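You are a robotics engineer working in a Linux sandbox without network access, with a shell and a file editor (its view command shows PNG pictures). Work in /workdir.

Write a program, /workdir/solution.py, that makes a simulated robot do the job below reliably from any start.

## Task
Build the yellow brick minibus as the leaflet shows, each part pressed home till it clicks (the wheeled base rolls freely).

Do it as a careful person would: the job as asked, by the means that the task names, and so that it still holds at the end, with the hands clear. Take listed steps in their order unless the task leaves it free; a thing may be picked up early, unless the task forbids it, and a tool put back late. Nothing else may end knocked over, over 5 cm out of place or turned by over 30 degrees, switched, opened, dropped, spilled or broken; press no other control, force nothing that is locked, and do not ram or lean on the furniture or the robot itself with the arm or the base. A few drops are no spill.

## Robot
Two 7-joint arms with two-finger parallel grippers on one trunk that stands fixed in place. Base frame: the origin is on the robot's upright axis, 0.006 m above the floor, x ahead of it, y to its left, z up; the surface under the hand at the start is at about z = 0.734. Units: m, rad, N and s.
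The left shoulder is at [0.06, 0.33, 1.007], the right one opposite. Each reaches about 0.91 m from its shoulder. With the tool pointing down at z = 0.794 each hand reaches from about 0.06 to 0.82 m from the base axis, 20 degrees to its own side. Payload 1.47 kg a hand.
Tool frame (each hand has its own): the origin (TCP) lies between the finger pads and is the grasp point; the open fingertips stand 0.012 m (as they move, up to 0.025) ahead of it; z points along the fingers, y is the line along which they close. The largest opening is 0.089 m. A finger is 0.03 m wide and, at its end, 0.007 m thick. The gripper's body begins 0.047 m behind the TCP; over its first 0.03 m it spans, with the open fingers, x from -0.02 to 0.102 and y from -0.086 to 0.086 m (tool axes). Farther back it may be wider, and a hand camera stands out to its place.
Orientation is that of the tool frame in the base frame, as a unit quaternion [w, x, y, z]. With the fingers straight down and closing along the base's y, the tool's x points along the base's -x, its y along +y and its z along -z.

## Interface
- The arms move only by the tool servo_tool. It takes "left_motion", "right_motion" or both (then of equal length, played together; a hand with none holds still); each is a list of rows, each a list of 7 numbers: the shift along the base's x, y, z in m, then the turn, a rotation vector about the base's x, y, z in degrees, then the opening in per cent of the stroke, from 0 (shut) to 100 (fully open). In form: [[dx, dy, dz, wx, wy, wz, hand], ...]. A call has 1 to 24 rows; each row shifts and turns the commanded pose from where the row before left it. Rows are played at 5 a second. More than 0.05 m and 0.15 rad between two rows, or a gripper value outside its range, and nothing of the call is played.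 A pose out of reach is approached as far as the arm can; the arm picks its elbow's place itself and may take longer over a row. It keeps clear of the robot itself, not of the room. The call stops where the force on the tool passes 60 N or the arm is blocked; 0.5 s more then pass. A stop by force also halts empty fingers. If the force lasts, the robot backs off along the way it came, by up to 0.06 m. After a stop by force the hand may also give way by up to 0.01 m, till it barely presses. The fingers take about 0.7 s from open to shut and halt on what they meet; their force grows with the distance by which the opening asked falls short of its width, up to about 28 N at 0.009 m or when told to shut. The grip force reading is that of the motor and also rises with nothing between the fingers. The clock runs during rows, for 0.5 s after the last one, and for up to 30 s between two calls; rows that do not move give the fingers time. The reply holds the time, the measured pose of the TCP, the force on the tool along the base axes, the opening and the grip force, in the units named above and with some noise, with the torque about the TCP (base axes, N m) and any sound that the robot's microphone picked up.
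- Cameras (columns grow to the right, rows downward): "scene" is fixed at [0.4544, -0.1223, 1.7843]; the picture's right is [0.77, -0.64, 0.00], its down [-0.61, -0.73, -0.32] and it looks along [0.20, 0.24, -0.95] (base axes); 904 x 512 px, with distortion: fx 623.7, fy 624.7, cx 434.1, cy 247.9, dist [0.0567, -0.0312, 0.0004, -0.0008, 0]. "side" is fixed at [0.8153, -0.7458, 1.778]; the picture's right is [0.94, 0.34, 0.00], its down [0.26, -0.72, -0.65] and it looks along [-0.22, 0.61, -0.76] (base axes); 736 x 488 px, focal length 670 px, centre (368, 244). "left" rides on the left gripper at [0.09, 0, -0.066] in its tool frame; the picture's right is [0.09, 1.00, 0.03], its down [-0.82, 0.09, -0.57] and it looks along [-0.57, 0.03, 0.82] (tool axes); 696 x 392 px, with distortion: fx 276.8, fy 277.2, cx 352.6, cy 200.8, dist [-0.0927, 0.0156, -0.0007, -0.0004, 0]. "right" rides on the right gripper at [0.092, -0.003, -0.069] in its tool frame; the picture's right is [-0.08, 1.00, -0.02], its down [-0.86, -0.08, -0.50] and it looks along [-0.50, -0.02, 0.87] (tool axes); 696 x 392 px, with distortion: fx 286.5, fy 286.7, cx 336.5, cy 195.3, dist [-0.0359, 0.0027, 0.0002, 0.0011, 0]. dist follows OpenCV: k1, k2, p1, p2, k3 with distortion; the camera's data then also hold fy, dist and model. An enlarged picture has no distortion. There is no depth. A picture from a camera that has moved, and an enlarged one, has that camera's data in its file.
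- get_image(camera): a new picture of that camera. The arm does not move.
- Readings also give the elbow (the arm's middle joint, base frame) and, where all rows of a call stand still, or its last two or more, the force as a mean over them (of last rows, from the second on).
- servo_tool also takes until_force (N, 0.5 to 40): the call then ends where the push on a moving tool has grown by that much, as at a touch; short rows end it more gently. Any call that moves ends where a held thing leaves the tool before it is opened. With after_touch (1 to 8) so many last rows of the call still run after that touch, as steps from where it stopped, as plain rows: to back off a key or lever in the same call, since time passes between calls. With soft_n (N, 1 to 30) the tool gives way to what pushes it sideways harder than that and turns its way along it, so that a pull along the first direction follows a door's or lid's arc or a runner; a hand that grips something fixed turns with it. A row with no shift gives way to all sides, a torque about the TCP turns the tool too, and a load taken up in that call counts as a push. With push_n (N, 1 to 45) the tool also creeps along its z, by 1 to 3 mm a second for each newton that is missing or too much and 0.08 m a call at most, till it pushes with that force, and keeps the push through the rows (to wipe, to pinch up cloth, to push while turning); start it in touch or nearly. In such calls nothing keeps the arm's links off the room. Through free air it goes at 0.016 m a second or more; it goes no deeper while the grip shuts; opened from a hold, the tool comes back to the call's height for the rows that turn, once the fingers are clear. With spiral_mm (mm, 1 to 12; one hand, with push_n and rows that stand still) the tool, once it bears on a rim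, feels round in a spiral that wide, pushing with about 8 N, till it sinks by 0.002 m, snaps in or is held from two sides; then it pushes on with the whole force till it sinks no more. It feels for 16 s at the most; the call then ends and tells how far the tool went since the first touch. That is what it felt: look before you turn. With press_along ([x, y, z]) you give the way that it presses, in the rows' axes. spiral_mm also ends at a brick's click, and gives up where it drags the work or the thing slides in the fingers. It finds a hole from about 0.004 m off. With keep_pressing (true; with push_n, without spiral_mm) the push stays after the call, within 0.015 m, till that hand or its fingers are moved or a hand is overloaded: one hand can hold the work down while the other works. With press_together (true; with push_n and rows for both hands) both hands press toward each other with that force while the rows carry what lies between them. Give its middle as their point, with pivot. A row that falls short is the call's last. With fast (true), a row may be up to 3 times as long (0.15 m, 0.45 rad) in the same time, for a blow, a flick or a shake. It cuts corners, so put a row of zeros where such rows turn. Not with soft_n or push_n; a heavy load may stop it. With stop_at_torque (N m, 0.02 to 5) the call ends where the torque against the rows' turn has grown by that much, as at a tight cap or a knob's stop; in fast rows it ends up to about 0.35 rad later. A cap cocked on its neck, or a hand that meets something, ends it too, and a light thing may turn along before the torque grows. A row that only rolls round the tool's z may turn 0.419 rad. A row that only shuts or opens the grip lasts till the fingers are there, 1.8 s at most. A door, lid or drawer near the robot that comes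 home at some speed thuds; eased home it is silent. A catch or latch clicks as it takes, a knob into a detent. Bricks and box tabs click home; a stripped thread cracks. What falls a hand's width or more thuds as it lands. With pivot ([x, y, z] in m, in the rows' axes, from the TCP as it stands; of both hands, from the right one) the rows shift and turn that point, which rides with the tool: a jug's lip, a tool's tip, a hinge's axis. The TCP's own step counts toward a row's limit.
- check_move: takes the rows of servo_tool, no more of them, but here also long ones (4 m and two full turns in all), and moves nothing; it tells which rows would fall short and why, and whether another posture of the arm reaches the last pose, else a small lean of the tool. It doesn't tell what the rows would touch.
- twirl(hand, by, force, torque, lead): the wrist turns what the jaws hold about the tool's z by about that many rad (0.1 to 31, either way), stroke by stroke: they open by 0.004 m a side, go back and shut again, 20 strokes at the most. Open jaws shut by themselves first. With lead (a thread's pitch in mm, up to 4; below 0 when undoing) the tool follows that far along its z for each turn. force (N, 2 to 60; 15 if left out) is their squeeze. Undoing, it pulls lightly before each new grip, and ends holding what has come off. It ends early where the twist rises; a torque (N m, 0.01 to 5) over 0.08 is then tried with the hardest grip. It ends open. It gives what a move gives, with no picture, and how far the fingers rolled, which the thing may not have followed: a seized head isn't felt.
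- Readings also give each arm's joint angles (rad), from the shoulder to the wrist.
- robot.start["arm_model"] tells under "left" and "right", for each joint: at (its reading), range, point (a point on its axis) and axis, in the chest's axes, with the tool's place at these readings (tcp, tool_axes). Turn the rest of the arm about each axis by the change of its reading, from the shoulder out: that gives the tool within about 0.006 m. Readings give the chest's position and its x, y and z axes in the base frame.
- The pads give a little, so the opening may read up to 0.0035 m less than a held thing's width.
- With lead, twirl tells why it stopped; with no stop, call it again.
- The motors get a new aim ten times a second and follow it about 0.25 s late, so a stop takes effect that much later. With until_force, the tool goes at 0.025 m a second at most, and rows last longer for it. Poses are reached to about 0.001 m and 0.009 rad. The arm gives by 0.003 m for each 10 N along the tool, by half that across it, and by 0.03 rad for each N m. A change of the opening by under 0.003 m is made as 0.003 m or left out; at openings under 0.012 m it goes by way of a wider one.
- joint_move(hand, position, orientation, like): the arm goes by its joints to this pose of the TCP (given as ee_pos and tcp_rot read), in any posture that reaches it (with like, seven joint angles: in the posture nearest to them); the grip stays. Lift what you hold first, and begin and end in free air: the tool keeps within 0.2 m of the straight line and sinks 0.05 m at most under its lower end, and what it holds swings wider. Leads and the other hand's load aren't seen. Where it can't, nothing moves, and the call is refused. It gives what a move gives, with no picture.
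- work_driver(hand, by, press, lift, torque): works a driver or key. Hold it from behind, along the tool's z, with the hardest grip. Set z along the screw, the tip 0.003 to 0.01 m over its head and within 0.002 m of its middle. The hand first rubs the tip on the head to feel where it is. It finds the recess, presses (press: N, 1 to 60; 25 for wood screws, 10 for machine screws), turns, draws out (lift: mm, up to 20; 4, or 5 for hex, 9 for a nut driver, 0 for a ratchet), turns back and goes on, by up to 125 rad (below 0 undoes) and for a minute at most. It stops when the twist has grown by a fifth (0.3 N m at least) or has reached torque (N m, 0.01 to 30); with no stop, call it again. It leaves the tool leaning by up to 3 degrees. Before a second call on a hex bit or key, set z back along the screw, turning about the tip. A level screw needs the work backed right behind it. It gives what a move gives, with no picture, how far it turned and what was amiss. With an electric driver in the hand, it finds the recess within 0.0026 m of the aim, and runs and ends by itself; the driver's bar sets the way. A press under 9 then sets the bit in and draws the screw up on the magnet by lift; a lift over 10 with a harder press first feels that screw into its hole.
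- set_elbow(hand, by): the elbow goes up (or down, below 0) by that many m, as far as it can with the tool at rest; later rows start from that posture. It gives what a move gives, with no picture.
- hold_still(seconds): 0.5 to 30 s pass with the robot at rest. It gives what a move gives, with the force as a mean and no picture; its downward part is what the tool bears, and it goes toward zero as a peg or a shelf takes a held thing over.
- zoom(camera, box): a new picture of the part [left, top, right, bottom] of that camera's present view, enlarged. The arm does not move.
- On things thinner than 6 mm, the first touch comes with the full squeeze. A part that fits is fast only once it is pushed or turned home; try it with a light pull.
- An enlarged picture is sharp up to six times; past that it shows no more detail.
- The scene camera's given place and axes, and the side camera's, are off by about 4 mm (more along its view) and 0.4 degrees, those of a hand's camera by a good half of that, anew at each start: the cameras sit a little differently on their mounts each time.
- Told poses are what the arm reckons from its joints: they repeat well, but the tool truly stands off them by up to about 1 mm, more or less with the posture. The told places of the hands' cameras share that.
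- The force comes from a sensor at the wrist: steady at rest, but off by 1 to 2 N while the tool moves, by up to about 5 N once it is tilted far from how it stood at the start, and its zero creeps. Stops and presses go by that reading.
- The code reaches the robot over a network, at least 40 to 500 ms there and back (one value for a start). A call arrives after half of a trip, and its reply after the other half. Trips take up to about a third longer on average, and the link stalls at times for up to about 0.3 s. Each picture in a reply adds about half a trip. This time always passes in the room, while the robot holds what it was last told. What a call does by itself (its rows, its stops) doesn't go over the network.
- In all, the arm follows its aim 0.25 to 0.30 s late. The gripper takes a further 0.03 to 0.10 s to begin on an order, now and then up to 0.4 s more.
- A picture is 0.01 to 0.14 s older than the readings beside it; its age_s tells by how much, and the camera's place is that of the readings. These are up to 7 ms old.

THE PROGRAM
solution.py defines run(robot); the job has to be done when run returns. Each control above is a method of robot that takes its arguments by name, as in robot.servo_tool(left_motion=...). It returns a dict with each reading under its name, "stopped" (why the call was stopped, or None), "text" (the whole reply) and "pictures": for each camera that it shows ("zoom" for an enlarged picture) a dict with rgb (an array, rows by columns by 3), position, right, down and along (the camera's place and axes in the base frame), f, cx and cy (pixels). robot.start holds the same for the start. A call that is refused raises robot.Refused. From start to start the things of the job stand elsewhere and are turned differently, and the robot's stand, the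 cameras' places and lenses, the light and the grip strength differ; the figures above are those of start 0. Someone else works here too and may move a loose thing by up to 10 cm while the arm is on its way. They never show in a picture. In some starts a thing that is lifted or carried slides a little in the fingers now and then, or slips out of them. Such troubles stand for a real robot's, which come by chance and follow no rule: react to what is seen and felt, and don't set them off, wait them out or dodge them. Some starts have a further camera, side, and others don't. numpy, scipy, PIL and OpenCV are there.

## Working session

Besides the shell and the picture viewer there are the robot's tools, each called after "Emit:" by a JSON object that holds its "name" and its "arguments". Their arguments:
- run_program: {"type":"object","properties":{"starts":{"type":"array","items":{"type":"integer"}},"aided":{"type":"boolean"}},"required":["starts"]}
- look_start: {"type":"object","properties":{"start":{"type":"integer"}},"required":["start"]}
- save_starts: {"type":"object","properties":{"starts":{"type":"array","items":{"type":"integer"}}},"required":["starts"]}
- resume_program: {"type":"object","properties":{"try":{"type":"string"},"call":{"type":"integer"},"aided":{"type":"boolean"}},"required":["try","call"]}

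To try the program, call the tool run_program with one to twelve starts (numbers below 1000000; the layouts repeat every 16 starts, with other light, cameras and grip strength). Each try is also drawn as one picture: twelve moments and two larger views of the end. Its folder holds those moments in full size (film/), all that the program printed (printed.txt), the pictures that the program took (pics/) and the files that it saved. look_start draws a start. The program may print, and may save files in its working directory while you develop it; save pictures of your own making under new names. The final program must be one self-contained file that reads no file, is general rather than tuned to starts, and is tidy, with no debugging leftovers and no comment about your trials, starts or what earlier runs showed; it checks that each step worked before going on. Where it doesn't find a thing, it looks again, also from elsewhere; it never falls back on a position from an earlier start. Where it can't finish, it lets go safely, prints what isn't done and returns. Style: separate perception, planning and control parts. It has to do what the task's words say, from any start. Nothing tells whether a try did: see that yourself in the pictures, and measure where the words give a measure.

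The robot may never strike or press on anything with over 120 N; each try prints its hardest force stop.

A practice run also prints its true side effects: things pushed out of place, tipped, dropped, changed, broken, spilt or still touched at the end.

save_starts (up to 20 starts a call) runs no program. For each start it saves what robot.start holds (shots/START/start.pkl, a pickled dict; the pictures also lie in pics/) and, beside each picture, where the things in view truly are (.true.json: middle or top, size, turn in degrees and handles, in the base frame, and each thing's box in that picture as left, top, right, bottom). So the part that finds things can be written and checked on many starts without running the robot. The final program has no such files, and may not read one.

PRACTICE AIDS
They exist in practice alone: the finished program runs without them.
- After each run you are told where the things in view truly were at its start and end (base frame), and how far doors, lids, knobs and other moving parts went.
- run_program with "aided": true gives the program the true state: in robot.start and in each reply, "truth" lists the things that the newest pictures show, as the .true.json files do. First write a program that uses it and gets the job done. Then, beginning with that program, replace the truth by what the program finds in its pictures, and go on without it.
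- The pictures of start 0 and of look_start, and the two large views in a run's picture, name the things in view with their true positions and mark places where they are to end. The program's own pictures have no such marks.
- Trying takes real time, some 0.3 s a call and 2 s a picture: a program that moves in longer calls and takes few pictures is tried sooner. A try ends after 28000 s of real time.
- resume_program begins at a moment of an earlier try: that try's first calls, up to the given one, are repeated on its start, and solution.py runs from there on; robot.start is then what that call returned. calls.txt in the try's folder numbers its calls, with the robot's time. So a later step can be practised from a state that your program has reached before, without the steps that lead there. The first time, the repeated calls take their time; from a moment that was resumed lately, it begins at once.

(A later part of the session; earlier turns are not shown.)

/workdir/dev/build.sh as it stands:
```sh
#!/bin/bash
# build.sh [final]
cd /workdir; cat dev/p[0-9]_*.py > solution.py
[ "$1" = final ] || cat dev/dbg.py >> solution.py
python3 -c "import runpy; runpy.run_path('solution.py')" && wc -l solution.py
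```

```bash
cd /workdir && cat dev/p7_job.py; cat dev/slip.py
```

```text
# ======================================================================================
# The job
# ======================================================================================

ATTEMPTS = 7
NUDGES = 0.6 * MM * np.array([0 * X, 0 * X, 0 * X, X, Y, -X, -Y, 0 * X])
CAUGHT = 3.6 * MM       # over its seat: a part that stands lower has the studs in its mouth
FLUSH = 1.8 * MM


class Builder(Workshop):
    """Goes through the leaflet."""

    def __init__(self, robot):
        super().__init__(robot)
        self.prepared = False

    # ---- one step

    def brace(self, arm):
        """Holds the front of the bus down with shut fingers."""
        world = self.world
        self.helper, arm.opening = arm, 0
        self.travel(arm, raised(plan_brace(world, arm.shoulder), 0.025))
        self.see_bus(arm.look_at(apply(world.bus, 1.1 * bus_shape(world.built).points)), arm.screens)
        goal = plan_brace(world, arm.shoulder)
        arm.move(raised(goal, 8 * MM), 0.01)
        if not arm.feel(raised(goal, -6 * MM)) or abs(arm.tool[2, 3] - goal[2, 3]) > 5 * MM:
            raise Setback("the fingers did not come to rest on the bus")
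        arm.play([arm.stroke(2.5 * MM)] * 2)

    def end_brace(self):
        helper, self.helper = self.helper, None
        if helper:
            helper.relax()
            helper.move(raised(helper.tool, 0.03), 0.01)
            self.park(helper)

    def sight(self, arm, step, slack=0.3):
        """Measures the held part and the bus in one picture; gives the part's offset from its seat."""
        world, tool = self.world, arm.tool
        guess, seat = tool @ arm.load.pose, world.bus @ step.seat
        points = shape_of(step.kind).points
        picture = arm.look_at(np.vstack([apply(guess, 1.3 * points), apply(seat, 1.3 * points),
                                         around(seat[:3, 3] - step.kind.half[2] * Z, 0.03 + 0.03 * slack, 0.005)]))
        part, quality = follow_held(picture, step.kind, guess, tool, arm.screens + bodies(world.built, world.bus))
        if quality < FAINT_MATCH:
            raise Setback(f"the {step.kind.name} does not show in the hand")
        arm.load.pose = inverse(tool) @ part
        self.see_bus(picture, arm.screens + [solid.moved(part) for solid in bulk_of(step.kind)], slack)
        return seat_offset(step, world.bus, part)

    def set_on(self, arm, step):
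        """Sets the held part on so that the studs enter it, and presses it as hard as the hold allows.

        A part that stays on top of the studs is lifted and aimed anew: rubbing it would only roll the base.
        """
        world, clicks = self.world, self.link.clicks + 1

        def seating():
            plan = plan_seating(world, step, arm.shoulder, inverse(arm.load.pose), round(arm.width, 3), 0.7 * MM)
            if plan.cost > 3 * REGRASP_COST:
                raise Setback(f"the {step.kind.name} sits badly in the fingers")
            return plan

        def goal(shift):
            return world.bus @ pose(shift) @ seat @ inverse(arm.load.pose)

        seat, sidestep = seating().seat, plan_sidestep(step, world.built)
        foot = (world.bus @ seat)[2, 3] - step.kind.half[2]
        clear = max(0.0, world.skyline(world.bus[:3, 3], world.bus[:3, 3]) - foot) + 0.015
        self.carry(arm, world.bus @ pose(sidestep + clear * Z) @ seat)
        if tips_bus(step):
            self.brace(self.other(arm))
        if length(self.sight(arm, step, 1.0)[:2] - sidestep[:2]) > 1.5 * MM:
            seating()
            arm.move(goal(sidestep + (clear - 4 * MM) * Z))
        if arm.feel(goal(sidestep + (STUD_HEIGHT + 5 * MM) * Z), 4, 5 * MM):
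            raise Setback(f"the {step.kind.name} met something on its way down")
        for number, nudge in enumerate(NUDGES):
            force = seating().force
            arm.move(goal(nudge + (STUD_HEIGHT + 3 * MM) * Z))
            bus_came_along = self.sight(arm, step)[2] < CAUGHT
            arm.alight(goal(nudge + (CAUGHT - 0.4 * MM - 4 * MM * bus_came_along) * Z))
            height = self.sight(arm, step)[2]
            if height < STUD_HEIGHT + 1.5 * MM * (number == 2) or bus_came_along:
                part = arm.tool @ arm.load.pose
                arm.press(apply(world.bus, np.minimum(bearing_point(step), [AXLE - 4 * MM, 1, 1])), force, clicks)
                arm.load.pose = inverse(arm.tool) @ part
                deep_enough = FLUSH if force > 0.8 * STUD_FORCE * len(bearing_studs(step)) else CAUGHT
                if self.link.clicks >= clicks or min(height, self.sight(arm, step)[2]) < deep_enough:
                    arm.let_go(RELEASE_GAP)
                    return
            else:
                arm.relax()
        arm.move(goal(sidestep + clear * Z), 5 * MM)
        raise Setback(f"the {step.kind.name} does not find its studs")

    def inspect(self, arm, steps):
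        """Looks at the bus with the hand as it stands; gives what shows at the seats of these steps."""
        world = self.world
        new = tuple(step for step in steps if step not in world.built)
        if arm.opening < STROKE:
            arm.grip(STROKE)
        picture = arm.look_at(apply(world.bus, 1.1 * bus_shape(world.built + new).points))
        self.see_bus(picture, arm.screens + bodies(new, raised(world.bus, STUD_HEIGHT)))
        return [track_seated(picture, step, world.built, world.bus, arm.screens) for step in steps]

    def press_home(self, arm, step):
        """Presses with the shut fingers on a part that stands on its studs, till it clicks."""
        world, clicks = self.world, self.link.clicks + 1
        arm.grip(0)
        if tips_bus(step) and not self.helper:
            self.travel(arm, raised(plan_thumb(world, step, arm.shoulder), 0.03))
            self.brace(self.other(arm))
        goal = plan_thumb(world, step, arm.shoulder)
        self.travel(arm, raised(goal, 0.012))
        if not arm.feel(raised(goal, -4 * MM)):
            raise Setback(f"the fingers missed the {step.kind.name}")
        arm.press(apply(arm.tool, fingertip(0) * Z), 14 + 5 * len(bearing_studs(step)), clicks)
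        arm.move(raised(arm.tool, 0.04), 0.015)

    def finish(self, arm, step):
        """Sees to it that a part that was set on has clicked and sits flush; tells whether it does."""
        world = self.world
        for presses in range(4):
            if presses:
                self.press_home(arm, step)
            part, = self.inspect(arm, [step])
            if part.quality < FAINT_MATCH:
                raise Setback(f"the {step.kind.name} is not on its studs")
            offset = seat_offset(step, world.bus, part.pose)
            if length(offset[:2]) > (1.2 if offset[2] > CAUGHT - 0.4 * MM else 2.5) * MM:
                break
            if offset[2] < FLUSH and (self.link.clicks > len(world.built) or presses >= 2):
                world.built += (step,)
                return True
        world.loose.append(part)
        return False

    def view_step(self, step, angle=0.0):
        """Brings a hand that can press on this step's part over the bus; gives its arm."""
        sides = [side for side in self.arms if is_at_rear(self.world, self.shoulders[side]) or not tips_bus(step)]
        return self.view(apply(self.world.bus, step.seat[2, 3] * Z), 0.2, angle, sides)

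    def build_next(self):
        """Does the leaflet's next step; its part may stand on its studs already."""
        world = self.world
        step = world.steps_left()[0]
        for thing in world.in_the_way():
            if thing.kind is step.kind and length(seat_offset(step, world.bus, thing.pose)[:3]) < 5 * MM:
                world.loose.remove(thing)
                self.finish(self.view_step(step), step)
                self.end_brace()
        for _ in range(3):
            if step not in world.built:
                arm = self.fetch(step)
                self.set_on(arm, step)
                self.finish(arm, step)
                self.end_brace()
        if step not in world.built:
            raise Setback(f"the {step.kind.name} does not go home")
        print(f"The {step.title} is on.")

    def make_fast(self):
        """Presses the uppermost parts again if one of them was heard to pop out."""
        world = self.world
        for step in reversed(uppermost(world.built)):
            if self.link.clicks < len(world.built):
                arm = self.view_step(step)
                if self.inspect(arm, [step])[0].quality < FAINT_MATCH:
                    raise Setback(f"the {step.title} has come off")
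                self.press_home(arm, step)
                self.end_brace()
        self.link.clicks = len(world.built)

    def check_bus(self):
        """Looks the bus over from two sides: for a part that stands on its studs, and for one that has come off."""
        world = self.world
        steps = uppermost(world.built) + world.steps_left()[:1]
        parts = {}
        for angle in (-45 * DEG, 45 * DEG):
            for step, part in zip(steps, self.inspect(self.view_step(steps[-1], angle), steps)):
                if step not in parts or part.quality > parts[step].quality:
                    parts[step] = Thing(step.kind, inverse(world.bus) @ part.pose, part.quality)
        standing = [step for step in world.steps_left()[:1] if parts[step].quality > CLEAR_MATCH]
        for step in uppermost(world.built + tuple(standing)):
            part = parts[step]
            gap = length(seat_offset(step, np.eye(4), part.pose)[:3]) if part.quality > FAINT_MATCH else np.inf
            unexplained = self.link.clicks < len(world.built) or not world.steps_left()
            if step in world.built and gap > FLUSH and unexplained:
                world.built = tuple(other for other in world.built if other is not step)
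                self.link.clicks = len(world.built)
            if step not in world.built and part.quality > FAIR_MATCH:
                world.loose.append(Thing(step.kind, world.bus @ part.pose))

    # ---- the whole

    def free_hands(self):
        """Leaves a held part on its studs or else puts it down, and takes both hands off the bus."""
        world = self.world
        for arm, step in itertools.product(self.arms.values(), world.steps_left()[:1]):
            if arm.load and length(seat_offset(step, world.bus, arm.tool @ arm.load.pose)[:3]) < 6 * MM:
                arm.let_go(RELEASE_GAP)
        self.end_brace()
        for arm in self.arms.values():
            if arm.last_load and not arm.load and arm.width > PITCH:
                self.reclaim(arm)
            if arm.load:
                self.set_aside(arm, next((step for step in world.steps_left()[:1] if step.kind is arm.load.kind), None))

    def regroup(self, attempt):
        """Frees the hands and looks at everything anew, each time from another side."""
        near = min((arm.tool[:3, 3] for arm in self.arms.values()), key=lambda place: place[2])
        self.free_hands()
        self.survey()
        if self.prepared:
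            self.check_bus()
            self.search(near, (0, 70, -70)[(attempt - 1) % 3] * DEG)

    def persist(self, task, *arguments):
        """Does a task, regrouping after each setback."""
        for attempt in range(ATTEMPTS):
            try:
                if attempt:
                    self.regroup(attempt)
                return task(*arguments)
            except (Setback, ValueError, LookupError) as setback:
                print(f"Setback: {setback}.")
        raise Setback("too many setbacks in a row")

    def place_base(self):
        self.set_aside(self.take(self.approach([Thing(BASE, self.world.bus)], None)))

    def choose_rear(self):
        """The bare base has two like ends; the rear is the one beside the arm that fetches the rear window."""
        world = self.world
        kind = next(step.kind for step in LEAFLET if tips_bus(step))
        pick = None if world.built else plan_pick(world, [t for t in world.loose if t.kind is kind], self.shoulders)
        if pick and not is_at_rear(world, self.shoulders[pick.side]):
            world.bus = world.bus @ BASE.likenesses[1]

    def advance(self):
        """Builds the next step; with the last one on, looks the bus over."""
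        if not self.world.in_the_way():
            self.make_fast()
        if self.world.steps_left():
            self.build_next()
        if not self.world.steps_left():
            self.make_fast()
            self.check_bus()

    def work(self):
        self.persist(self.survey)
        self.persist(self.place_base)
        for arm in sorted(self.arms.values(), key=lambda arm: arm.parked):
            self.persist(self.calibrate, arm)
        self.persist(self.align_scene)
        self.persist(self.survey)
        self.choose_rear()
        self.prepared = True
        for _ in range(2 * len(LEAFLET)):
            if self.world.steps_left():
                self.persist(self.advance)

    def withdraw(self):
        """Lets go of what is held and takes the hands clear."""
        for task in [self.free_hands] + [partial(self.park, arm) for arm in self.arms.values()]:
            try:
                task()
            except Setback as setback:
                print(f"Setback: {setback}.")


def run(robot):
    builder = Builder(robot)
    try:
        builder.work()
    except Setback as setback:
        print(f"Giving up: {setback}.")
    builder.withdraw()
    left = [step.title for step in builder.world.steps_left()]
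    print(f"Not done: {', '.join(left)}." if left else "The minibus is built.")
# simulated slips
_S.update(slip=None, slips=0)
def _bc(b, arm, place):
    if 'rng' not in _S: _S['rng'] = np.random.default_rng(int(b.link.start['pictures']['scene']['position'][0] * 1e5) + _S.get('seed', 0))
    go = arm.load.kind is not BASE and _S['rng'].random() < _S.get('p', 0.4) and _S.get('last') != len(b.world.built)
    way = length((place @ inverse(arm.load.pose))[:2, 3] - arm.tool[:2, 3]) + 0.06 + max(0, b.world.skyline(place[:3, 3], arm.tool[:3, 3]) - b.world.table - 0.046)
    _S['slip'] = _S['rng'].uniform(0.03, way + 0.02) if go else None
    _S['b'] = b
_wrap(Workshop, 'carry', lambda *a: _S.update(slip=None), _bc)
_call = Link.call
def _slipcall(s, name, **k):
    if name != 'servo_tool' or _S['slip'] is None: return _call(s, name, **k)
    key = [x for x in k if 'motion' in x][0]; rows = k[key]; side = key.split('_')[0]; arm = _S['b'].arms[side]
    if not arm.load: return _call(s, name, **k)
    d = np.cumsum(length(np.array(rows)[:, :3]))
    if d[-1] < _S['slip'] - 0.025: _S['slip'] -= d[-1]; return _call(s, name, **k)
    n = min(len(rows) - 1, int(np.searchsorted(d, _S['slip']))); _S['slip'] = None; _S['last'] = len(_S['b'].world.built)
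    wide = min(100, 100 * (arm.width + 0.005) / STROKE)
    _call(s, name, **{key: rows[:n] + [r[:6] + [wide] for r in rows[n:n + 1]]})
    rep = _call(s, name, **{key: [[0] * 7]}); rep['stopped'] = 'slip'
    _p('DROP', arm.load.kind.name, _ps(arm.tool), 'w', arm.width, 'rel bus', (apply(inverse(_S['b'].world.bus), arm.tool[:3, 3]) * 1000).round())
    return rep
Link.call = _slipcall
```

```bash
cd /workdir && bash dev/build.sh && cat dev/t9.py dev/farmset.py dev/ask.py dev/t_lib.py | head -220; ls runs | tail -12
```

```text
2123 solution.py
"""scene regression on logged surveys: t9.py RUN:START..."""
import sys; A=sys.argv[1:]; sys.argv=['x']
from ov import *
from multiprocessing import Pool
def one(a):
    start,log,fits,files=getlog(rundir(a)); st=pickle.load(open(rundir(a)+'/log.pkl','rb'))[3]
    if not st: return a+' none'
    n=min(st); w=getworld(a,n); ns=[]
    while log[n-1][0]=='zoom' and log[n-1][1]['box'][2]-log[n-1][1]['box'][0]<800: ns.append(n); n-=1
    ps=[getpic(files,fits,m) for m in ns]; t=time.time(); f=detect(ps,KINDS[1:],*w.extent(),w.floor_at,(),[Thing(BASE,w.bus)]); t1=time.time()
    g=detect(ps,KINDS[1:],*w.extent(),w.floor_at,(),[Thing(BASE,w.bus)]+f,True)
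    return f'{a} {len(f)} q{min(x.quality for x in f):.2f} {t1-t:.0f}s | {time.time()-t1:.0f}s '+' '.join(f'{x.kind.name[:7]}{x.quality:.2f}{x.position[:2]}' for x in g[:3])+f' n{len(g)}'
with Pool(4) as p: print('\n'.join(p.map(one,A)))
from ov import *
import re
def cases():
    out=[]; K={k.name:k for k in KINDS}
    for d in sorted(glob.glob('/workdir/runs/026_start*')):
        s=d.split('start')[-1]; start,log,fits,files=getlog(d); states=pickle.load(open(d+'/log.pkl','rb'))[3]
        for l in open(d+'/printed.txt'):
            m=re.match(r'\s*(\d+)\s+\d+ DROPPED (.*) \[(.*)\]',l)
            if not m: continue
            n=int(m[1]); kind=K[m[2]]; p=np.array(m[3].split(),float); st=states[n]; w=getworld('26:'+s,n)
            scene=Picture(load(files[n]),st['scene']); h=min([k for k in files if k>n]); side=log[h-1][1].get('camera')
            hand=Picture(load(files[h]),st['arms'][side][0]) if side in SH else None
            tr=[t for t in log[n-1][2]['truth']+(log[h-1][2]['truth'] if hand else []) if kindof(t['name']) is kind and all(length(np.array(t['centre'])-o.position)>.012 for o in w.loose+[Thing(x.kind,w.bus@x.seat) for x in w.built] if o.kind is kind)]
            tr.sort(key=lambda t:length(np.array(t['centre'])-p))
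            out.append(dict(id=f'{s}:{n}',kind=kind,p=p,world=w,scene=scene,hand=hand,screens=finger_screens(*toolat(log,h,side)) if hand else [],truth=tr))
    return out
if __name__=='__main__':
    C=cases(); pickle.dump(None,open('/tmp/x','wb')); ims=[]
    for c in C:
        if not c['truth']: print(c['id'],'none'); continue
        t=c['truth'][0]; w=c['world']; foot,top=np.array(t['foot_top_z'])-w.floor_at(np.array(t['centre'][:2]))
        flat=abs(foot)<.0045 and min(abs(top-foot-np.ptp(shape_of(c['kind']).points@r[2])) for r in resting_turns(c['kind']))<.002
        print(c['id'],c['kind'].name,t['centre'],round(foot*1000),round(top*1000),'flat' if flat else 'ASKEW')
        if not flat:
            u=c['scene'].project(np.array(t['centre'])); im=cv2.getRectSubPix(c['scene'].rgb.astype('uint8'),(200,200),tuple(map(float,u))); cv2.putText(im,c['id'],(3,14),0,.5,(0,255,255),1); ims.append(im)
    mont(ims,cols=8,w=200,h=200)
from farmset import *
@lru_cache(None)
def all_turns(kind, step=13*DEG):
    count = int(4*np.pi/step**2); k = np.arange(count)
    spins = [0] if kind.form == 'round' else np.arange(0, 2*np.pi/kind.symmetry, step)
    ang = np.array([(i*2.39996, np.arccos(1-(2*i+1)/count), s) for i in k for s in spins])
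    return Rotation.from_euler('ZYZ', ang).as_matrix()
def evenness(picture, kind, place, screens):
    edges = shown_edges(picture, shape_of(kind), place, screens)
    qs=[]
    for k in range(3):
        order=np.argsort(edges.points[:,k],kind='stable')
        for half in np.array_split(order,2): qs.append(scan(picture, edges.only(half), place[None,:3,:3], place[None,:3,3], 2.5/MM)[0,0])
    return min(qs)
import os
ER=int(os.environ.get('ER',0)); NP=int(os.environ.get('NP',20)); N=int(os.environ.get('N',100)); ST=float(os.environ.get('ST',13))
def settled(picture, kind, place, floor, solids):
    ray = picture.eye - place[:3, 3]; ray /= ray[2]
    shifts = np.outer(floor + underside(kind, place) - place[2, 3] + np.arange(0, 0.15, 3 * MM), ray)
    core = apply(place, grid(*[np.linspace(-1, 1, 4)] * 3) * (kind.half - 3 * MM)) + shifts[:, None] - 3*MM*Z
    free = np.min([solid.distance(core).min(1) for solid in solids if solid.distance(place[:3,3])<.1]+[np.ones(len(shifts))], 0) > 0
    return pose(shifts[free.argmax()]) @ place
def askew(picture, kind, low, high, floor_at, known, screens, dens=0.35, dbg=None):
    solids=[s for sh in known for s in sh.solids if len(s.offsets)!=10]
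    solids=[Solid(s.normals[s.normals[:,2]>-.5],s.offsets[s.normals[:,2]>-.5]) for s in solids]
    rest=picture.without(known)
    places = grid(*[np.arange(a, b, 3*MM) for a, b in zip(low, high)]); centres=np.c_[places,floor_at(places)+.04]
    centres = centres[picture.read(likely_middles(rest, kind, picture.scale(centres.mean(0))), centres)]
    shape = shape_of(kind); outline = shape.only(shape.steepness < (0.05 if ER else 0.001)); sample=outline.thinned(400 if kind.form=='round' else 120)
    R = all_turns(kind,ST*DEG); hints = []
    patches = np.unique(centres[:,:2] // (24*MM), axis=0, return_inverse=True)[1].ravel()
    t=time.time()
    for patch in np.unique(patches):
        close = centres[patches == patch]
        sc = scan(rest, sample, R, close, dens/MM)
        best = sc.max(1)
        for r in np.argsort(-best)[:NP]: hints.append((pose(close[sc[r].argmax()], R[r]), best[r]))
    hints.sort(key=lambda h: -h[1]); out=[]; t1=time.time()-t
    doubt=[10*MM]*3+[10*DEG]*3
    S=lambda P: settled(picture,kind,P,floor_at(P[:2,3]),solids)
    mid=sorted([(*fit(rest, outline, S(place), doubt, screens, 2.5*MM)[:2],rank) for rank,(place, s) in enumerate(hints[:N])],key=lambda m:-m[1])
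    tried=[]
    for place,s,rank in mid:
      if len(tried)>=10: break
      if any(np.abs(difference(o,place)/U/5)[[0,1,3,4,5]].max()<1 for o in tried): continue
      tried.append(place)
      for flip in (0*X, X):
        P=S(place@pose(rotation=turn(np.pi*flip)))
        P,q=track(rest, shape, P, grid(span(15*MM,1.5*MM),span(15*MM,1.5*MM),[0]), np.outer(span(45*DEG*(kind.form=='round'),9*DEG),P[:3,2]), doubt, screens)
        P,q = track(rest, shape, S(P), grid(span(3*MM,1.5*MM), span(3*MM,1.5*MM), [0]), grid(*[span(10*DEG,5*DEG)]*3), doubt, screens)
        q = min(q,1.8*evenness(rest,kind,P,[]))*colour_match(picture, kind, P, screens)
        out.append((q,rank,P))
    out.sort(key=lambda o:-o[0]); return out,len(centres),t1
if __name__=='__main__':
  ims=[]
  for c in cases():
    if not c['truth'] or len(sys.argv)>3 and c['id'] not in sys.argv[3:]: continue
    w=c['world']; pic=c[sys.argv[1]]; 
    if pic is None: continue
    solids=[shape_of(t.kind).moved(t.pose) for t in w.loose]+[bus_shape(w.built).moved(w.bus)]
    t=time.time(); out,n,t1=askew(pic,c['kind'],c['p'][:2]-.12,c['p'][:2]+.12,w.floor_at,solids,c['screens'] if sys.argv[1]=='hand' else [],float(sys.argv[2]))
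    if not out: print(c['id'],'nothing'); continue
    q,rank,P=out[0]; err=min([(P[:3,3]-t['centre'])*1000 for t in c['truth']],key=length)
    good=[o[1] for o in out if o[0]>q-.03]
    print(c['id'],c['kind'].name[:8],f'q {q:.2f} ev {evenness(pic,c["kind"],P,[]):.2f} rank',min(good),len(good),err.round(),n,f'{t1:.1f} {time.time()-t:.1f}s','OK' if length(err)<14 and q>.44 else 'BAD',flush=True)
    if not(length(err)<14 and q>.44) or len(sys.argv)>3:
        u=pic.project(np.array(c['truth'][0]['centre'])); im=cv2.getRectSubPix(overlay(pic,[(shape_of(c['kind']),P,'')]),(260,260),tuple(map(float,u))); cv2.putText(im,c['id'],(3,14),0,.5,(0,255,255),1); ims.append(im)
  if ims: mont(ims,cols=6,w=260,h=260)
import sys,glob,pickle,time,json
sys.path.insert(0,'/workdir/dev')
from mont import mont
for _f in sorted(glob.glob('/workdir/dev/p[0-9]_*.py')): exec(compile(open(_f).read(),_f,'exec'))
np.set_printoptions(precision=3,suppress=True,linewidth=200)
def kindof(n):
    if 'wheel' in n and 'base' not in n or 'tray' in n: return None
    return BASE if 'wheeled base' in n else SLOPE if 'slop' in n else ROUND if 'round' in n else YELLOW if 'yellow two' in n else WHITE if 'white two' in n else WIDE_WINDOW if 'one-by-four' in n else SMALL_WINDOW if 'one-by-two' in n else None
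def true_things(T):
    o=[]
    for t in T:
        k=kindof(t['name'])
        if k: o.append(Thing(k,pose([*t['centre'][:2],t['foot_top_z'][1]-.0043-k.height/2],turn(Z*np.radians(t['yaw']-(90 if k is SLOPE else 0))))))
    return o
def overlay(pic,items,screens=(),im=None):
    im=pic.rgb.astype('uint8').copy() if im is None else im
    for it in items:
        sh,T,lab=(shape_of(it.kind),it.pose,f'{it.kind.name[:8]} {it.quality:.2f}') if isinstance(it,Thing) else it
        e=shown_edges(pic,sh,T,screens)
        for u,v in np.rint(pic.project(apply(T,e.points))).astype(int): im[v,u]=(255,0,255)
        u=pic.project(T[:3,3])
        if lab and np.abs(u).max()<2000: cv2.putText(im,lab,(int(u[0])-30,int(u[1])-20),0,0.4,(0,255,255),1)
    return im
KINDS=[BASE,YELLOW,WHITE,SLOPE,WIDE_WINDOW,SMALL_WINDOW,ROUND]
def compare(found,true):
    for f in found:
        t=min(true,key=lambda t:length(t.position-f.position)); s=t.kind.symmetry
        print(f'  {f.kind.name[:12]:12} q {f.quality:.2f} e {f.evidence:5.2f}', 'OK ' if t.kind is f.kind and length(t.position-f.position)<.03 and f.upright else 'BAD', ((f.position-t.position)*1000).round(1), round(wrap((heading(f.pose)-heading(t.pose))*s)/s/DEG,1))
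def undist(c,s=1):
    K=np.array([[c['f'],0,c['cx']-.5],[0,c.get('fy',c['f']),c['cy']-.5],[0,0,1]]); N=np.array([[c['f']*s,0,c['cx']*s-.5],[0,c['f']*s,c['cy']*s-.5],[0,0,1]])
    h,w=c['rgb'].shape[:2]; m=cv2.initUndistortRectifyMap(K,np.array(c.get('dist',np.zeros(5))),None,N,(int(w*s),int(h*s)),cv2.CV_32FC1)
    return dict(c,rgb=cv2.remap(c['rgb'],*m,cv2.INTER_CUBIC),f=c['f']*s,cx=c['cx']*s,cy=c['cy']*s)
def load(png):
    d=json.load(open(png[:-4]+'.json')); d['rgb']=cv2.imread(png)[...,::-1]; return d
def toolat(log,n,side):
    r=next(r for _,_,r in log[n-1::-1] if isinstance(r,dict) and side+'_tcp_rot' in r); w,x,y,z=r[side+'_tcp_rot']
    return pose(r[side+'_ee_pos'],Rotation.from_quat([x,y,z,w]).as_matrix()), r[side+'_grip_width']
U=np.array([MM]*3+[DEG]*3)
026_start39
026_start46
026_start49
026_start52
027_start53
027_start54
027_start55
027_start56
027_start57
027_start58
027_start59
027_start60
```

Emit:
{"name": "run_program", "arguments": {"starts": [61,62,63,64,65,66]}}

```text
start 61: the program ran to its end; ended at 583 s after 388 calls; force stops 0; side effects: none; picture: runs/028_start61/film.png
truly, at the start (base frame, m): dark grey wheeled base middle [0.632, -0.01, 0.768], turned 129.0 degrees; yellow two-by-four brick middle [0.538, -0.176, 0.765], turned 132.0 degrees; yellow two-by-four brick middle [0.662, 0.407, 0.765], turned -69.0 degrees; white two-by-four brick middle [0.649, -0.176, 0.765], turned -90.0 degrees; yellow two-by-four sloped brick middle [0.785, 0.323, 0.765], turned 141.0 degrees; blue one-by-four window frame middle [0.717, 0.427, 0.775], turned 136.0 degrees; blue one-by-two window frame middle [0.624, 0.239, 0.775], turned -164.0 degrees; blue one-by-two window frame middle [0.465, -0.308, 0.775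], turned 80.0 degrees; blue one-by-four window frame middle [0.71, 0.199, 0.775], turned 151.0 degrees; yellow two-by-four brick middle [0.588, -0.308, 0.765], turned -157.0 degrees; white two-by-four brick middle [0.595, 0.286, 0.765], turned 165.0 degrees; yellow two-by-four brick middle [0.712, 0.282, 0.765], turned -71.0 degrees; orange round brick middle [0.499, -0.204, 0.765], turned -43.0 degrees; right brick tray middle [0.605, -0.26, 0.758], turned -104.0 degrees; toy wheel middle [0.632, -0.073, 0.764], turned to 0.0 degrees (shut 0.0, open 360.0); toy wheel middle [0.57, 0.003, 0.764], turned to 0.0 degrees (shut 0.0, open 360.0)
truly, at the end (base frame, m): dark grey wheeled base middle [0.446, 0.057, 0.768], turned 90.0 degrees; yellow two-by-four brick middle [0.462, 0.089, 0.793], turned 90.0 degrees; yellow two-by-four brick middle [0.446, 0.105, 0.851], turned 0.0 degrees; white two-by-four brick middle [0.446, 0.041, 0.793], turned 0.0 degrees; yellow two-by-four sloped brick middle [0.446, 0.009, 0.793], turned -90.0 degrees; blue one-by-four window frame middle [0.446, 0.113, 0.822], turned 180.0 degrees; blue one-by-two window frame middle [0.422, 0.073, 0.822], turned -90.0 degrees; blue one-by-two window frame middle [0.47, 0.073, 0.822], turned 90.0 degrees; blue one-by-four window frame middle [0.446, 0.033, 0.822], turned 0.0 degrees; yellow two-by-four brick middle [0.43, 0.089, 0.793], turned -90.0 degrees; white two-by-four brick middle [0.446, 0.073, 0.851], turned 0.0 degrees; yellow two-by-four brick middle [0.446, 0.041, 0.851], turned 180.0 degrees; orange round brick middle [0.446, 0.041, 0.87], turned 0.0 degrees; crayons middle [0.359, -0.776, 0.759], turned -11.0 degrees; right brick tray middle [0.605, -0.26, 0.758], turned -104.0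 degrees; toy wheel middle [0.406, 0.106, 0.764], turned to 6.8 degrees (shut 0.0, open 360.0)
truly, parts that move: toy wheel turns from 0 (shut) to 360 (open) degrees: 0 at the start, 0 to 0 on the way, 0 at the end; toy wheel turns from 0 (shut) to 360 (open) degrees: 0 at the start, 0 to 0 on the way, 0 at the end; toy wheel turns from 0 (shut) to 360 (open) degrees: 0 at the start, 0 to 0 on the way, 0 at the end; toy wheel turns from 0 (shut) to 360 (open) degrees: 0 at the start, 0 to 0 on the way, 0 at the end; toy wheel turns from 0 (shut) to 360 (open) degrees: -1.1 at the start, -1.1 to -1.1 on the way, -1.1 at the end; toy wheel turns from 0 (shut) to 360 (open) degrees: 0 at the start, 0 to 0 on the way, 0 at the end; toy wheel turns from 0 (shut) to 360 (open) degrees: -0.6 at the start, -0.6 to -0.6 on the way, -0.6 at the end; toy wheel turns from 0 (shut) to 360 (open) degrees: -0.9 at the start, -0.9 to -0.9 on the way, -0.9 at the end

start 62: the program ran to its end; ended at 599 s after 410 calls; force stops 0; side effects: none; picture: runs/028_start62/film.png
truly, at the start (base frame, m): dark grey wheeled base middle [0.677, 0.122, 0.757], turned -125.0 degrees; yellow two-by-four brick middle [0.705, 0.448, 0.754], turned 108.0 degrees; yellow two-by-four brick middle [0.614, 0.29, 0.754], turned 130.0 degrees; white two-by-four brick middle [0.778, -0.12, 0.754], turned -53.0 degrees; yellow two-by-four sloped brick middle [0.721, -0.212, 0.754], turned -179.0 degrees; blue one-by-four window frame middle [0.682, -0.108, 0.764], turned 169.0 degrees; blue one-by-two window frame middle [0.697, -0.306, 0.764], turned 17.0 degrees; blue one-by-two window frame middle [0.592, 0.388, 0.764], turned -140.0 degrees; blue one-by-four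 window frame middle [0.766, -0.281, 0.764], turned -71.0 degrees; yellow two-by-four brick middle [0.608, -0.239, 0.754], turned 102.0 degrees; white two-by-four brick middle [0.716, 0.306, 0.754], turned -148.0 degrees; yellow two-by-four brick middle [0.608, -0.141, 0.754], turned -178.0 degrees; orange round brick middle [0.748, 0.486, 0.754], turned -69.0 degrees; left brick tray middle [0.707, -0.21, 0.747], turned -74.0 degrees; toy wheel middle [0.616, 0.104, 0.753], turned to -0.0 degrees (shut 0.0, open 360.0); toy wheel middle [0.672, 0.185, 0.753], turned to -0.0 degrees (shut 0.0, open 360.0)
truly, at the end (base frame, m): 
truly, parts that move: toy wheel turns from 0 (shut) to 360 (open) degrees: -0 at the start, -0 to -0 on the way, -0 at the end; toy wheel turns from 0 (shut) to 360 (open) degrees: -0 at the start, -0 to -0 on the way, -0 at the end; toy wheel turns from 0 (shut) to 360 (open) degrees: -0 at the start, -0 to -0 on the way, -0 at the end; toy wheel turns from 0 (shut) to 360 (open) degrees: -0 at the start, -0 to -0 on the way, -0 at the end; toy wheel turns from 0 (shut) to 360 (open) degrees: 1.5 at the start, 1.5 to 1.5 on the way, 1.5 at the end; toy wheel turns from 0 (shut) to 360 (open) degrees: 0.1 at the start, 0.1 to 0.1 on the way, 0.1 at the end; toy wheel turns from 0 (shut) to 360 (open) degrees: 1.1 at the start, 1.1 to 1.1 on the way, 1.1 at the end; toy wheel turns from 0 (shut) to 360 (open) degrees: 1.4 at the start, 1.4 to 1.4 on the way, 1.4 at the end

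start 63: the program ran to its end; ended at 744 s after 442 calls; force stops 0; side effects: none; picture: runs/028_start63/film.png
truly, at the start (base frame, m): dark grey wheeled base middle [0.735, 0.144, 0.767], turned 123.0 degrees; yellow two-by-four brick middle [0.772, 0.008, 0.764], turned -22.0 degrees; yellow two-by-four brick middle [0.666, 0.525, 0.764], turned 156.0 degrees; white two-by-four brick middle [0.749, 0.432, 0.764], turned -78.0 degrees; yellow two-by-four sloped brick middle [0.728, -0.094, 0.764], turned -22.0 degrees; blue one-by-four window frame middle [0.638, 0.332, 0.774], turned 62.0 degrees; blue one-by-two window frame middle [0.72, 0.369, 0.774], turned 111.0 degrees; blue one-by-two window frame middle [0.645, -0.183, 0.774], turned 138.0 degrees; blue one-by-four window frame middle [0.665, 0.438, 0.774], turned -152.0 degrees; yellow two-by-four brick middle [0.803, 0.432, 0.764], turned 101.0 degrees; white two-by-four brick middle [0.652, -0.044, 0.764], turned -116.0 degrees; yellow two-by-four brick middle [0.612, 0.48, 0.764], turned -171.0 degrees; orange round brick middle [0.651, -0.13, 0.764], turned 24.0 degrees; left brick tray middle [0.709, 0.44, 0.757], turned -83.0 degrees; toy wheel middle [0.675, 0.163, 0.763], turned to -0.0 degrees (shut 0.0, open 360.0); toy wheel middle [0.742, 0.207, 0.763], turned to -0.0 degrees (shut 0.0, open 360.0)
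truly, at the end (base frame, m): dark grey wheeled base middle [0.471, 0.032, 0.767], turned 91.0 degrees; yellow two-by-four brick middle [0.472, 0.016, 0.85], turned -179.0 degrees; yellow two-by-four brick middle [0.487, 0.064, 0.792], turned 91.0 degrees; white two-by-four brick middle [0.471, 0.048, 0.851], turned -179.0 degrees; yellow two-by-four sloped brick middle [0.472, -0.016, 0.792], turned -89.0 degrees; blue one-by-four window frame middle [0.472, 0.008, 0.821], turned 1.0 degrees; blue one-by-two window frame middle [0.495, 0.049, 0.821], turned 91.0 degrees; blue one-by-two window frame middle [0.447, 0.048, 0.821], turned 91.0 degrees; blue one-by-four window frame middle [0.47, 0.088, 0.821], turned 1.0 degrees; yellow two-by-four brick middle [0.47, 0.08, 0.85], turned -179.0 degrees; white two-by-four brick middle [0.472, 0.016, 0.792], turned 1.0 degrees; yellow two-by-four brick middle [0.455, 0.064, 0.793], turned 91.0 degrees; orange round brick middle [0.472, 0.017, 0.869], turned 1.0 degrees; crayons middle [0.585, -0.671, 0.758], turned 0.0 degrees
truly, parts that move: toy wheel turns from 0 (shut) to 360 (open) degrees: -0 at the start, -0 to -0 on the way, -0 at the end; toy wheel turns from 0 (shut) to 360 (open) degrees: -0 at the start, -0 to -0 on the way, -0 at the end; toy wheel turns from 0 (shut) to 360 (open) degrees: -0 at the start, -0 to -0 on the way, -0 at the end; toy wheel turns from 0 (shut) to 360 (open) degrees: -0 at the start, -0 to -0 on the way, -0 at the end; toy wheel turns from 0 (shut) to 360 (open) degrees: 0.2 at the start, 0.2 to 0.2 on the way, 0.2 at the end; toy wheel turns from 0 (shut) to 360 (open) degrees: -2.9 at the start, -2.9 to -2.9 on the way, -2.9 at the end; toy wheel turns from 0 (shut) to 360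 (open) degrees: -1.3 at the start, -1.3 to -1.3 on the way, -1.3 at the end; toy wheel turns from 0 (shut) to 360 (open) degrees: -3.3 at the start, -3.3 to -3.3 on the way, -3.3 at the end

start 64: the program ran to its end; ended at 835 s after 430 calls; force stops 0; side effects: none; picture: runs/028_start64/film.png
truly, at the start (base frame, m): dark grey wheeled base middle [0.63, 0.183, 0.752], turned -72.0 degrees; yellow two-by-four brick middle [0.804, -0.136, 0.75], turned -51.0 degrees; yellow two-by-four brick middle [0.557, 0.521, 0.75], turned -7.0 degrees; white two-by-four brick middle [0.665, 0.002, 0.75], turned 59.0 degrees; yellow two-by-four sloped brick middle [0.703, 0.508, 0.75], turned 50.0 degrees; blue one-by-four window frame middle [0.719, -0.115, 0.759], turned -135.0 degrees; blue one-by-two window frame middle [0.599, 0.005, 0.759], turned -158.0 degrees; blue one-by-two window frame middle [0.532, 0.389, 0.759], turned 0.0 degrees; blue one-by-four window frame middle [0.667, -0.113, 0.759], turned 86.0 degrees; yellow two-by-four brick middle [0.582, -0.094, 0.75], turned 96.0 degrees; white two-by-four brick middle [0.738, -0.209, 0.75], turned 171.0 degrees; yellow two-by-four brick middle [0.608, 0.367, 0.75], turned 176.0 degrees; orange round brick middle [0.542, 0.454, 0.75], turned 59.0 degrees; crayons middle [0.552, -0.644, 0.743], turned 2.0 degrees; toy wheel middle [0.577, 0.218, 0.748], turned to 0.0 degrees (shut 0.0, open 360.0); toy wheel middle [0.607, 0.124, 0.748], turned to 0.0 degrees (shut 0.0, open 360.0)
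truly, at the end (base frame, m): dark grey wheeled base middle [0.413, -0.003, 0.752], turned -92.0 degrees; yellow two-by-four brick middle [0.413, 0.012, 0.835], turned -2.0 degrees; yellow two-by-four brick middle [0.411, -0.052, 0.835], turned 178.0 degrees; white two-by-four brick middle [0.413, 0.013, 0.778], turned -2.0 degrees; yellow two-by-four sloped brick middle [0.414, 0.045, 0.778], turned 88.0 degrees; blue one-by-four window frame middle [0.413, 0.021, 0.806], turned -2.0 degrees; blue one-by-two window frame middle [0.436, -0.02, 0.807], turned -92.0 degrees; blue one-by-two window frame middle [0.388, -0.018, 0.806], turned -92.0 degrees; blue one-by-four window frame middle [0.41, -0.06, 0.807], turned -2.0 degrees; yellow two-by-four brick middle [0.395, -0.035, 0.778], turned 88.0 degrees; white two-by-four brick middle [0.412, -0.019, 0.835], turned 178.0 degrees; yellow two-by-four brick middle [0.427, -0.036, 0.778], turned 88.0 degrees; orange round brick middle [0.413, 0.012, 0.854], turned -2.0 degrees; crayons middle [0.552, -0.644, 0.743], turned 2.0 degrees; right brick tray middle [0.65, 0.46, 0.742], turned -95.0 degrees
truly, parts that move: toy wheel turns from 0 (shut) to 360 (open) degrees: 0 at the start, 0 to 0.1 on the way, 0.1 at the end; toy wheel turns from 0 (shut) to 360 (open) degrees: 0 at the start, 0 to 0 on the way, 0 at the end; toy wheel turns from 0 (shut) to 360 (open) degrees: 0 at the start, -62.4 to 5.6 on the way, 5.6 at the end; toy wheel turns from 0 (shut) to 360 (open) degrees: 0 at the start, 0 to 0.4 on the way, 0.4 at the end; toy wheel turns from 0 (shut) to 360 (open) degrees: 0 at the start, 0 to 0 on the way, 0 at the end; toy wheel turns from 0 (shut) to 360 (open) degrees: 0.2 at the start, 0.2 to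 0.2 on the way, 0.2 at the end; toy wheel turns from 0 (shut) to 360 (open) degrees: -0.1 at the start, -0.1 to -0.1 on the way, -0.1 at the end; toy wheel turns from 0 (shut) to 360 (open) degrees: 0.4 at the start, 0.4 to 0.4 on the way, 0.4 at the end

start 65: the program ran to its end; ended at 661 s after 422 calls; force stops 0; side effects: none; picture: runs/028_start65/film.png
truly, at the start (base frame, m): dark grey wheeled base middle [0.72, 0.135, 0.758], turned 110.0 degrees; yellow two-by-four brick middle [0.63, -0.265, 0.755], turned -64.0 degrees; yellow two-by-four brick middle [0.695, -0.17, 0.755], turned 105.0 degrees; white two-by-four brick middle [0.579, 0.521, 0.755], turned 116.0 degrees; yellow two-by-four sloped brick middle [0.621, -0.055, 0.755], turned 177.0 degrees; blue one-by-four window frame middle [0.678, 0.514, 0.765], turned -78.0 degrees; blue one-by-two window frame middle [0.601, 0.304, 0.765], turned 42.0 degrees; blue one-by-two window frame middle [0.592, -0.219, 0.765], turned 14.0 degrees; blue one-by-four window frame middle [0.638, 0.414, 0.765], turned 75.0 degrees; yellow two-by-four brick middle [0.563, 0.39, 0.755], turned 100.0 degrees; white two-by-four brick middle [0.623, 0.536, 0.755], turned 117.0 degrees; yellow two-by-four brick middle [0.712, 0.307, 0.755], turned 14.0 degrees; orange round brick middle [0.605, -0.166, 0.755], turned -96.0 degrees; toy wheel middle [0.698, 0.075, 0.754], turned to 0.0 degrees (shut 0.0, open 360.0); toy wheel middle [0.665, 0.167, 0.754], turned to 0.0 degrees (shut 0.0, open 360.0); right brick tray middle [0.715, -0.158, 0.747], turned -92.0 degrees
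truly, at the end (base frame, m): dark grey wheeled base middle [0.448, -0.007, 0.758], turned 90.0 degrees; yellow two-by-four brick middle [0.432, 0.025, 0.783], turned 90.0 degrees; yellow two-by-four brick middle [0.464, 0.025, 0.783], turned 90.0 degrees; white two-by-four brick middle [0.448, -0.023, 0.783], turned 0.0 degrees; yellow two-by-four sloped brick middle [0.448, -0.055, 0.783], turned -90.0 degrees; blue one-by-four window frame middle [0.448, -0.031, 0.812], turned -180.0 degrees; blue one-by-two window frame middle [0.424, 0.009, 0.812], turned 90.0 degrees; blue one-by-two window frame middle [0.472, 0.009, 0.812], turned 90.0 degrees; blue one-by-four window frame middle [0.448, 0.049, 0.812], turned -180.0 degrees; yellow two-by-four brick middle [0.448, 0.042, 0.841], turned -180.0 degrees; white two-by-four brick middle [0.448, 0.009, 0.841], turned 0.0 degrees; yellow two-by-four brick middle [0.448, -0.023, 0.841], turned -180.0 degrees; orange round brick middle [0.448, -0.022, 0.86], turned -90.0 degrees; left brick tray middle [0.668, 0.43, 0.747], turned -90.0 degrees
truly, parts that move: toy wheel turns from 0 (shut) to 360 (open) degrees: 0 at the start, 0 to 0 on the way, 0 at the end; toy wheel turns from 0 (shut) to 360 (open) degrees: 0 at the start, 0 to 0 on the way, 0 at the end; toy wheel turns from 0 (shut) to 360 (open) degrees: 0 at the start, 0 to 0 on the way, 0 at the end; toy wheel turns from 0 (shut) to 360 (open) degrees: 0 at the start, 0 to 0 on the way, 0 at the end; toy wheel turns from 0 (shut) to 360 (open) degrees: -0.2 at the start, -0.2 to -0.2 on the way, -0.2 at the end; toy wheel turns from 0 (shut) to 360 (open) degrees: -2.2 at the start, -2.2 to -2.2 on the way, -2.2 at the end; toy wheel turns from 0 (shut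) to 360 (open) degrees: -0.8 at the start, -0.8 to -0.8 on the way, -0.8 at the end; toy wheel turns from 0 (shut) to 360 (open) degrees: -0.4 at the start, -0.4 to -0.4 on the way, -0.4 at the end

start 66: the program ran to its end; ended at 837 s after 529 calls; force stops 0; side effects: none; picture: runs/028_start66/film.png
truly, at the start (base frame, m): dark grey wheeled base middle [0.69, 0.114, 0.764], turned 74.0 degrees; yellow two-by-four brick middle [0.525, 0.446, 0.762], turned 143.0 degrees; yellow two-by-four brick middle [0.646, 0.258, 0.762], turned -173.0 degrees; white two-by-four brick middle [0.696, -0.218, 0.762], turned -59.0 degrees; yellow two-by-four sloped brick middle [0.783, -0.143, 0.762], turned -12.0 degrees; blue one-by-four window frame middle [0.647, 0.378, 0.771], turned 125.0 degrees; blue one-by-two window frame middle [0.687, 0.313, 0.771], turned -155.0 degrees; blue one-by-two window frame middle [0.635, -0.286, 0.771], turned 36.0 degrees; blue one-by-four window frame middle [0.592, 0.483, 0.771], turned 91.0 degrees; yellow two-by-four brick middle [0.524, 0.36, 0.762], turned 64.0 degrees; white two-by-four brick middle [0.611, 0.553, 0.758], turned 6.0 degrees; yellow two-by-four brick middle [0.688, -0.311, 0.762], turned 18.0 degrees; orange round brick middle [0.609, -0.217, 0.762], turned -90.0 degrees; toy wheel middle [0.665, 0.172, 0.76], turned to 0.0 degrees (shut 0.0, open 360.0); toy wheel middle [0.637, 0.078, 0.76], turned to 0.0 degrees (shut 0.0, open 360.0); left brick tray middle [0.628, 0.386, 0.754], turned -81.0 degrees
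truly, at the end (base frame, m): dark grey wheeled base middle [0.44, 0.058, 0.764], turned 90.0 degrees; yellow two-by-four brick middle [0.456, 0.09, 0.79], turned 90.0 degrees; yellow two-by-four brick middle [0.44, 0.106, 0.847], turned -180.0 degrees; white two-by-four brick middle [0.44, 0.042, 0.79], turned 0.0 degrees; yellow two-by-four sloped brick middle [0.44, 0.01, 0.79], turned -90.0 degrees; blue one-by-four window frame middle [0.44, 0.114, 0.819], turned -180.0 degrees; blue one-by-two window frame middle [0.416, 0.073, 0.819], turned -90.0 degrees; blue one-by-two window frame middle [0.464, 0.074, 0.819], turned 90.0 degrees; blue one-by-four window frame middle [0.44, 0.034, 0.819], turned 0.0 degrees; yellow two-by-four brick middle [0.44, 0.042, 0.847], turned 1.0 degrees; white two-by-four brick middle [0.44, 0.074, 0.847], turned -180.0 degrees; yellow two-by-four brick middle [0.424, 0.089, 0.79], turned 90.0 degrees; orange round brick middle [0.44, 0.042, 0.867], turned 91.0 degrees; left brick tray middle [0.628, 0.386, 0.754], turned -81.0 degrees; toy wheel middle [0.4, 0.106, 0.76], turned to 8.3 degrees (shut 0.0, open 360.0)
truly, parts that move: toy wheel turns from 0 (shut) to 360 (open) degrees: 0 at the start, 0 to 0 on the way, 0 at the end; toy wheel turns from 0 (shut) to 360 (open) degrees: 0 at the start, 0 to 0 on the way, 0 at the end; toy wheel turns from 0 (shut) to 360 (open) degrees: 0 at the start, 0 to 0 on the way, 0 at the end; toy wheel turns from 0 (shut) to 360 (open) degrees: 0 at the start, 0 to 0 on the way, 0 at the end; toy wheel turns from 0 (shut) to 360 (open) degrees: -0.3 at the start, -0.3 to -0.3 on the way, -0.3 at the end; toy wheel turns from 0 (shut) to 360 (open) degrees: 0.8 at the start, 0.8 to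 0.8 on the way, 0.8 at the end; toy wheel turns from 0 (shut) to 360 (open) degrees: -0.4 at the start, -0.4 to -0.4 on the way, -0.4 at the end; toy wheel turns from 0 (shut) to 360 (open) degrees: -0.4 at the start, -0.4 to -0.4 on the way, -0.4 at the end
```

```bash
cd /workdir && cp solution.py dev/good_028.py; for d in runs/028_*; do echo "== $d"; grep -E "SETBACK|Setback|Giving|Not done|is built|pop|thud|Traceback|real " $d/printed.txt | cut -c1-170 | grep -v "^Setback"; done
```

```text
== runs/028_start61
The minibus is built.
real 791 cpu 67
== runs/028_start62
 67   124 SETBACK the yellow brick does not show in the hand
The minibus is built.
real 818 cpu 73
== runs/028_start63
218   372    ! ['heard: pop'] None
The minibus is built.
real 1049 cpu 94
== runs/028_start64
121   246 SETBACK the white brick does not show in the hand
The minibus is built.
real 1136 cpu 130
== runs/028_start65
351   556    ! ['heard: pop'] None
353   558    ! ['heard: click, pop'] None
354   560    ! ['heard: pop'] None
The minibus is built.
real 932 cpu 77
== runs/028_start66
The minibus is built.
real 1207 cpu 90
```

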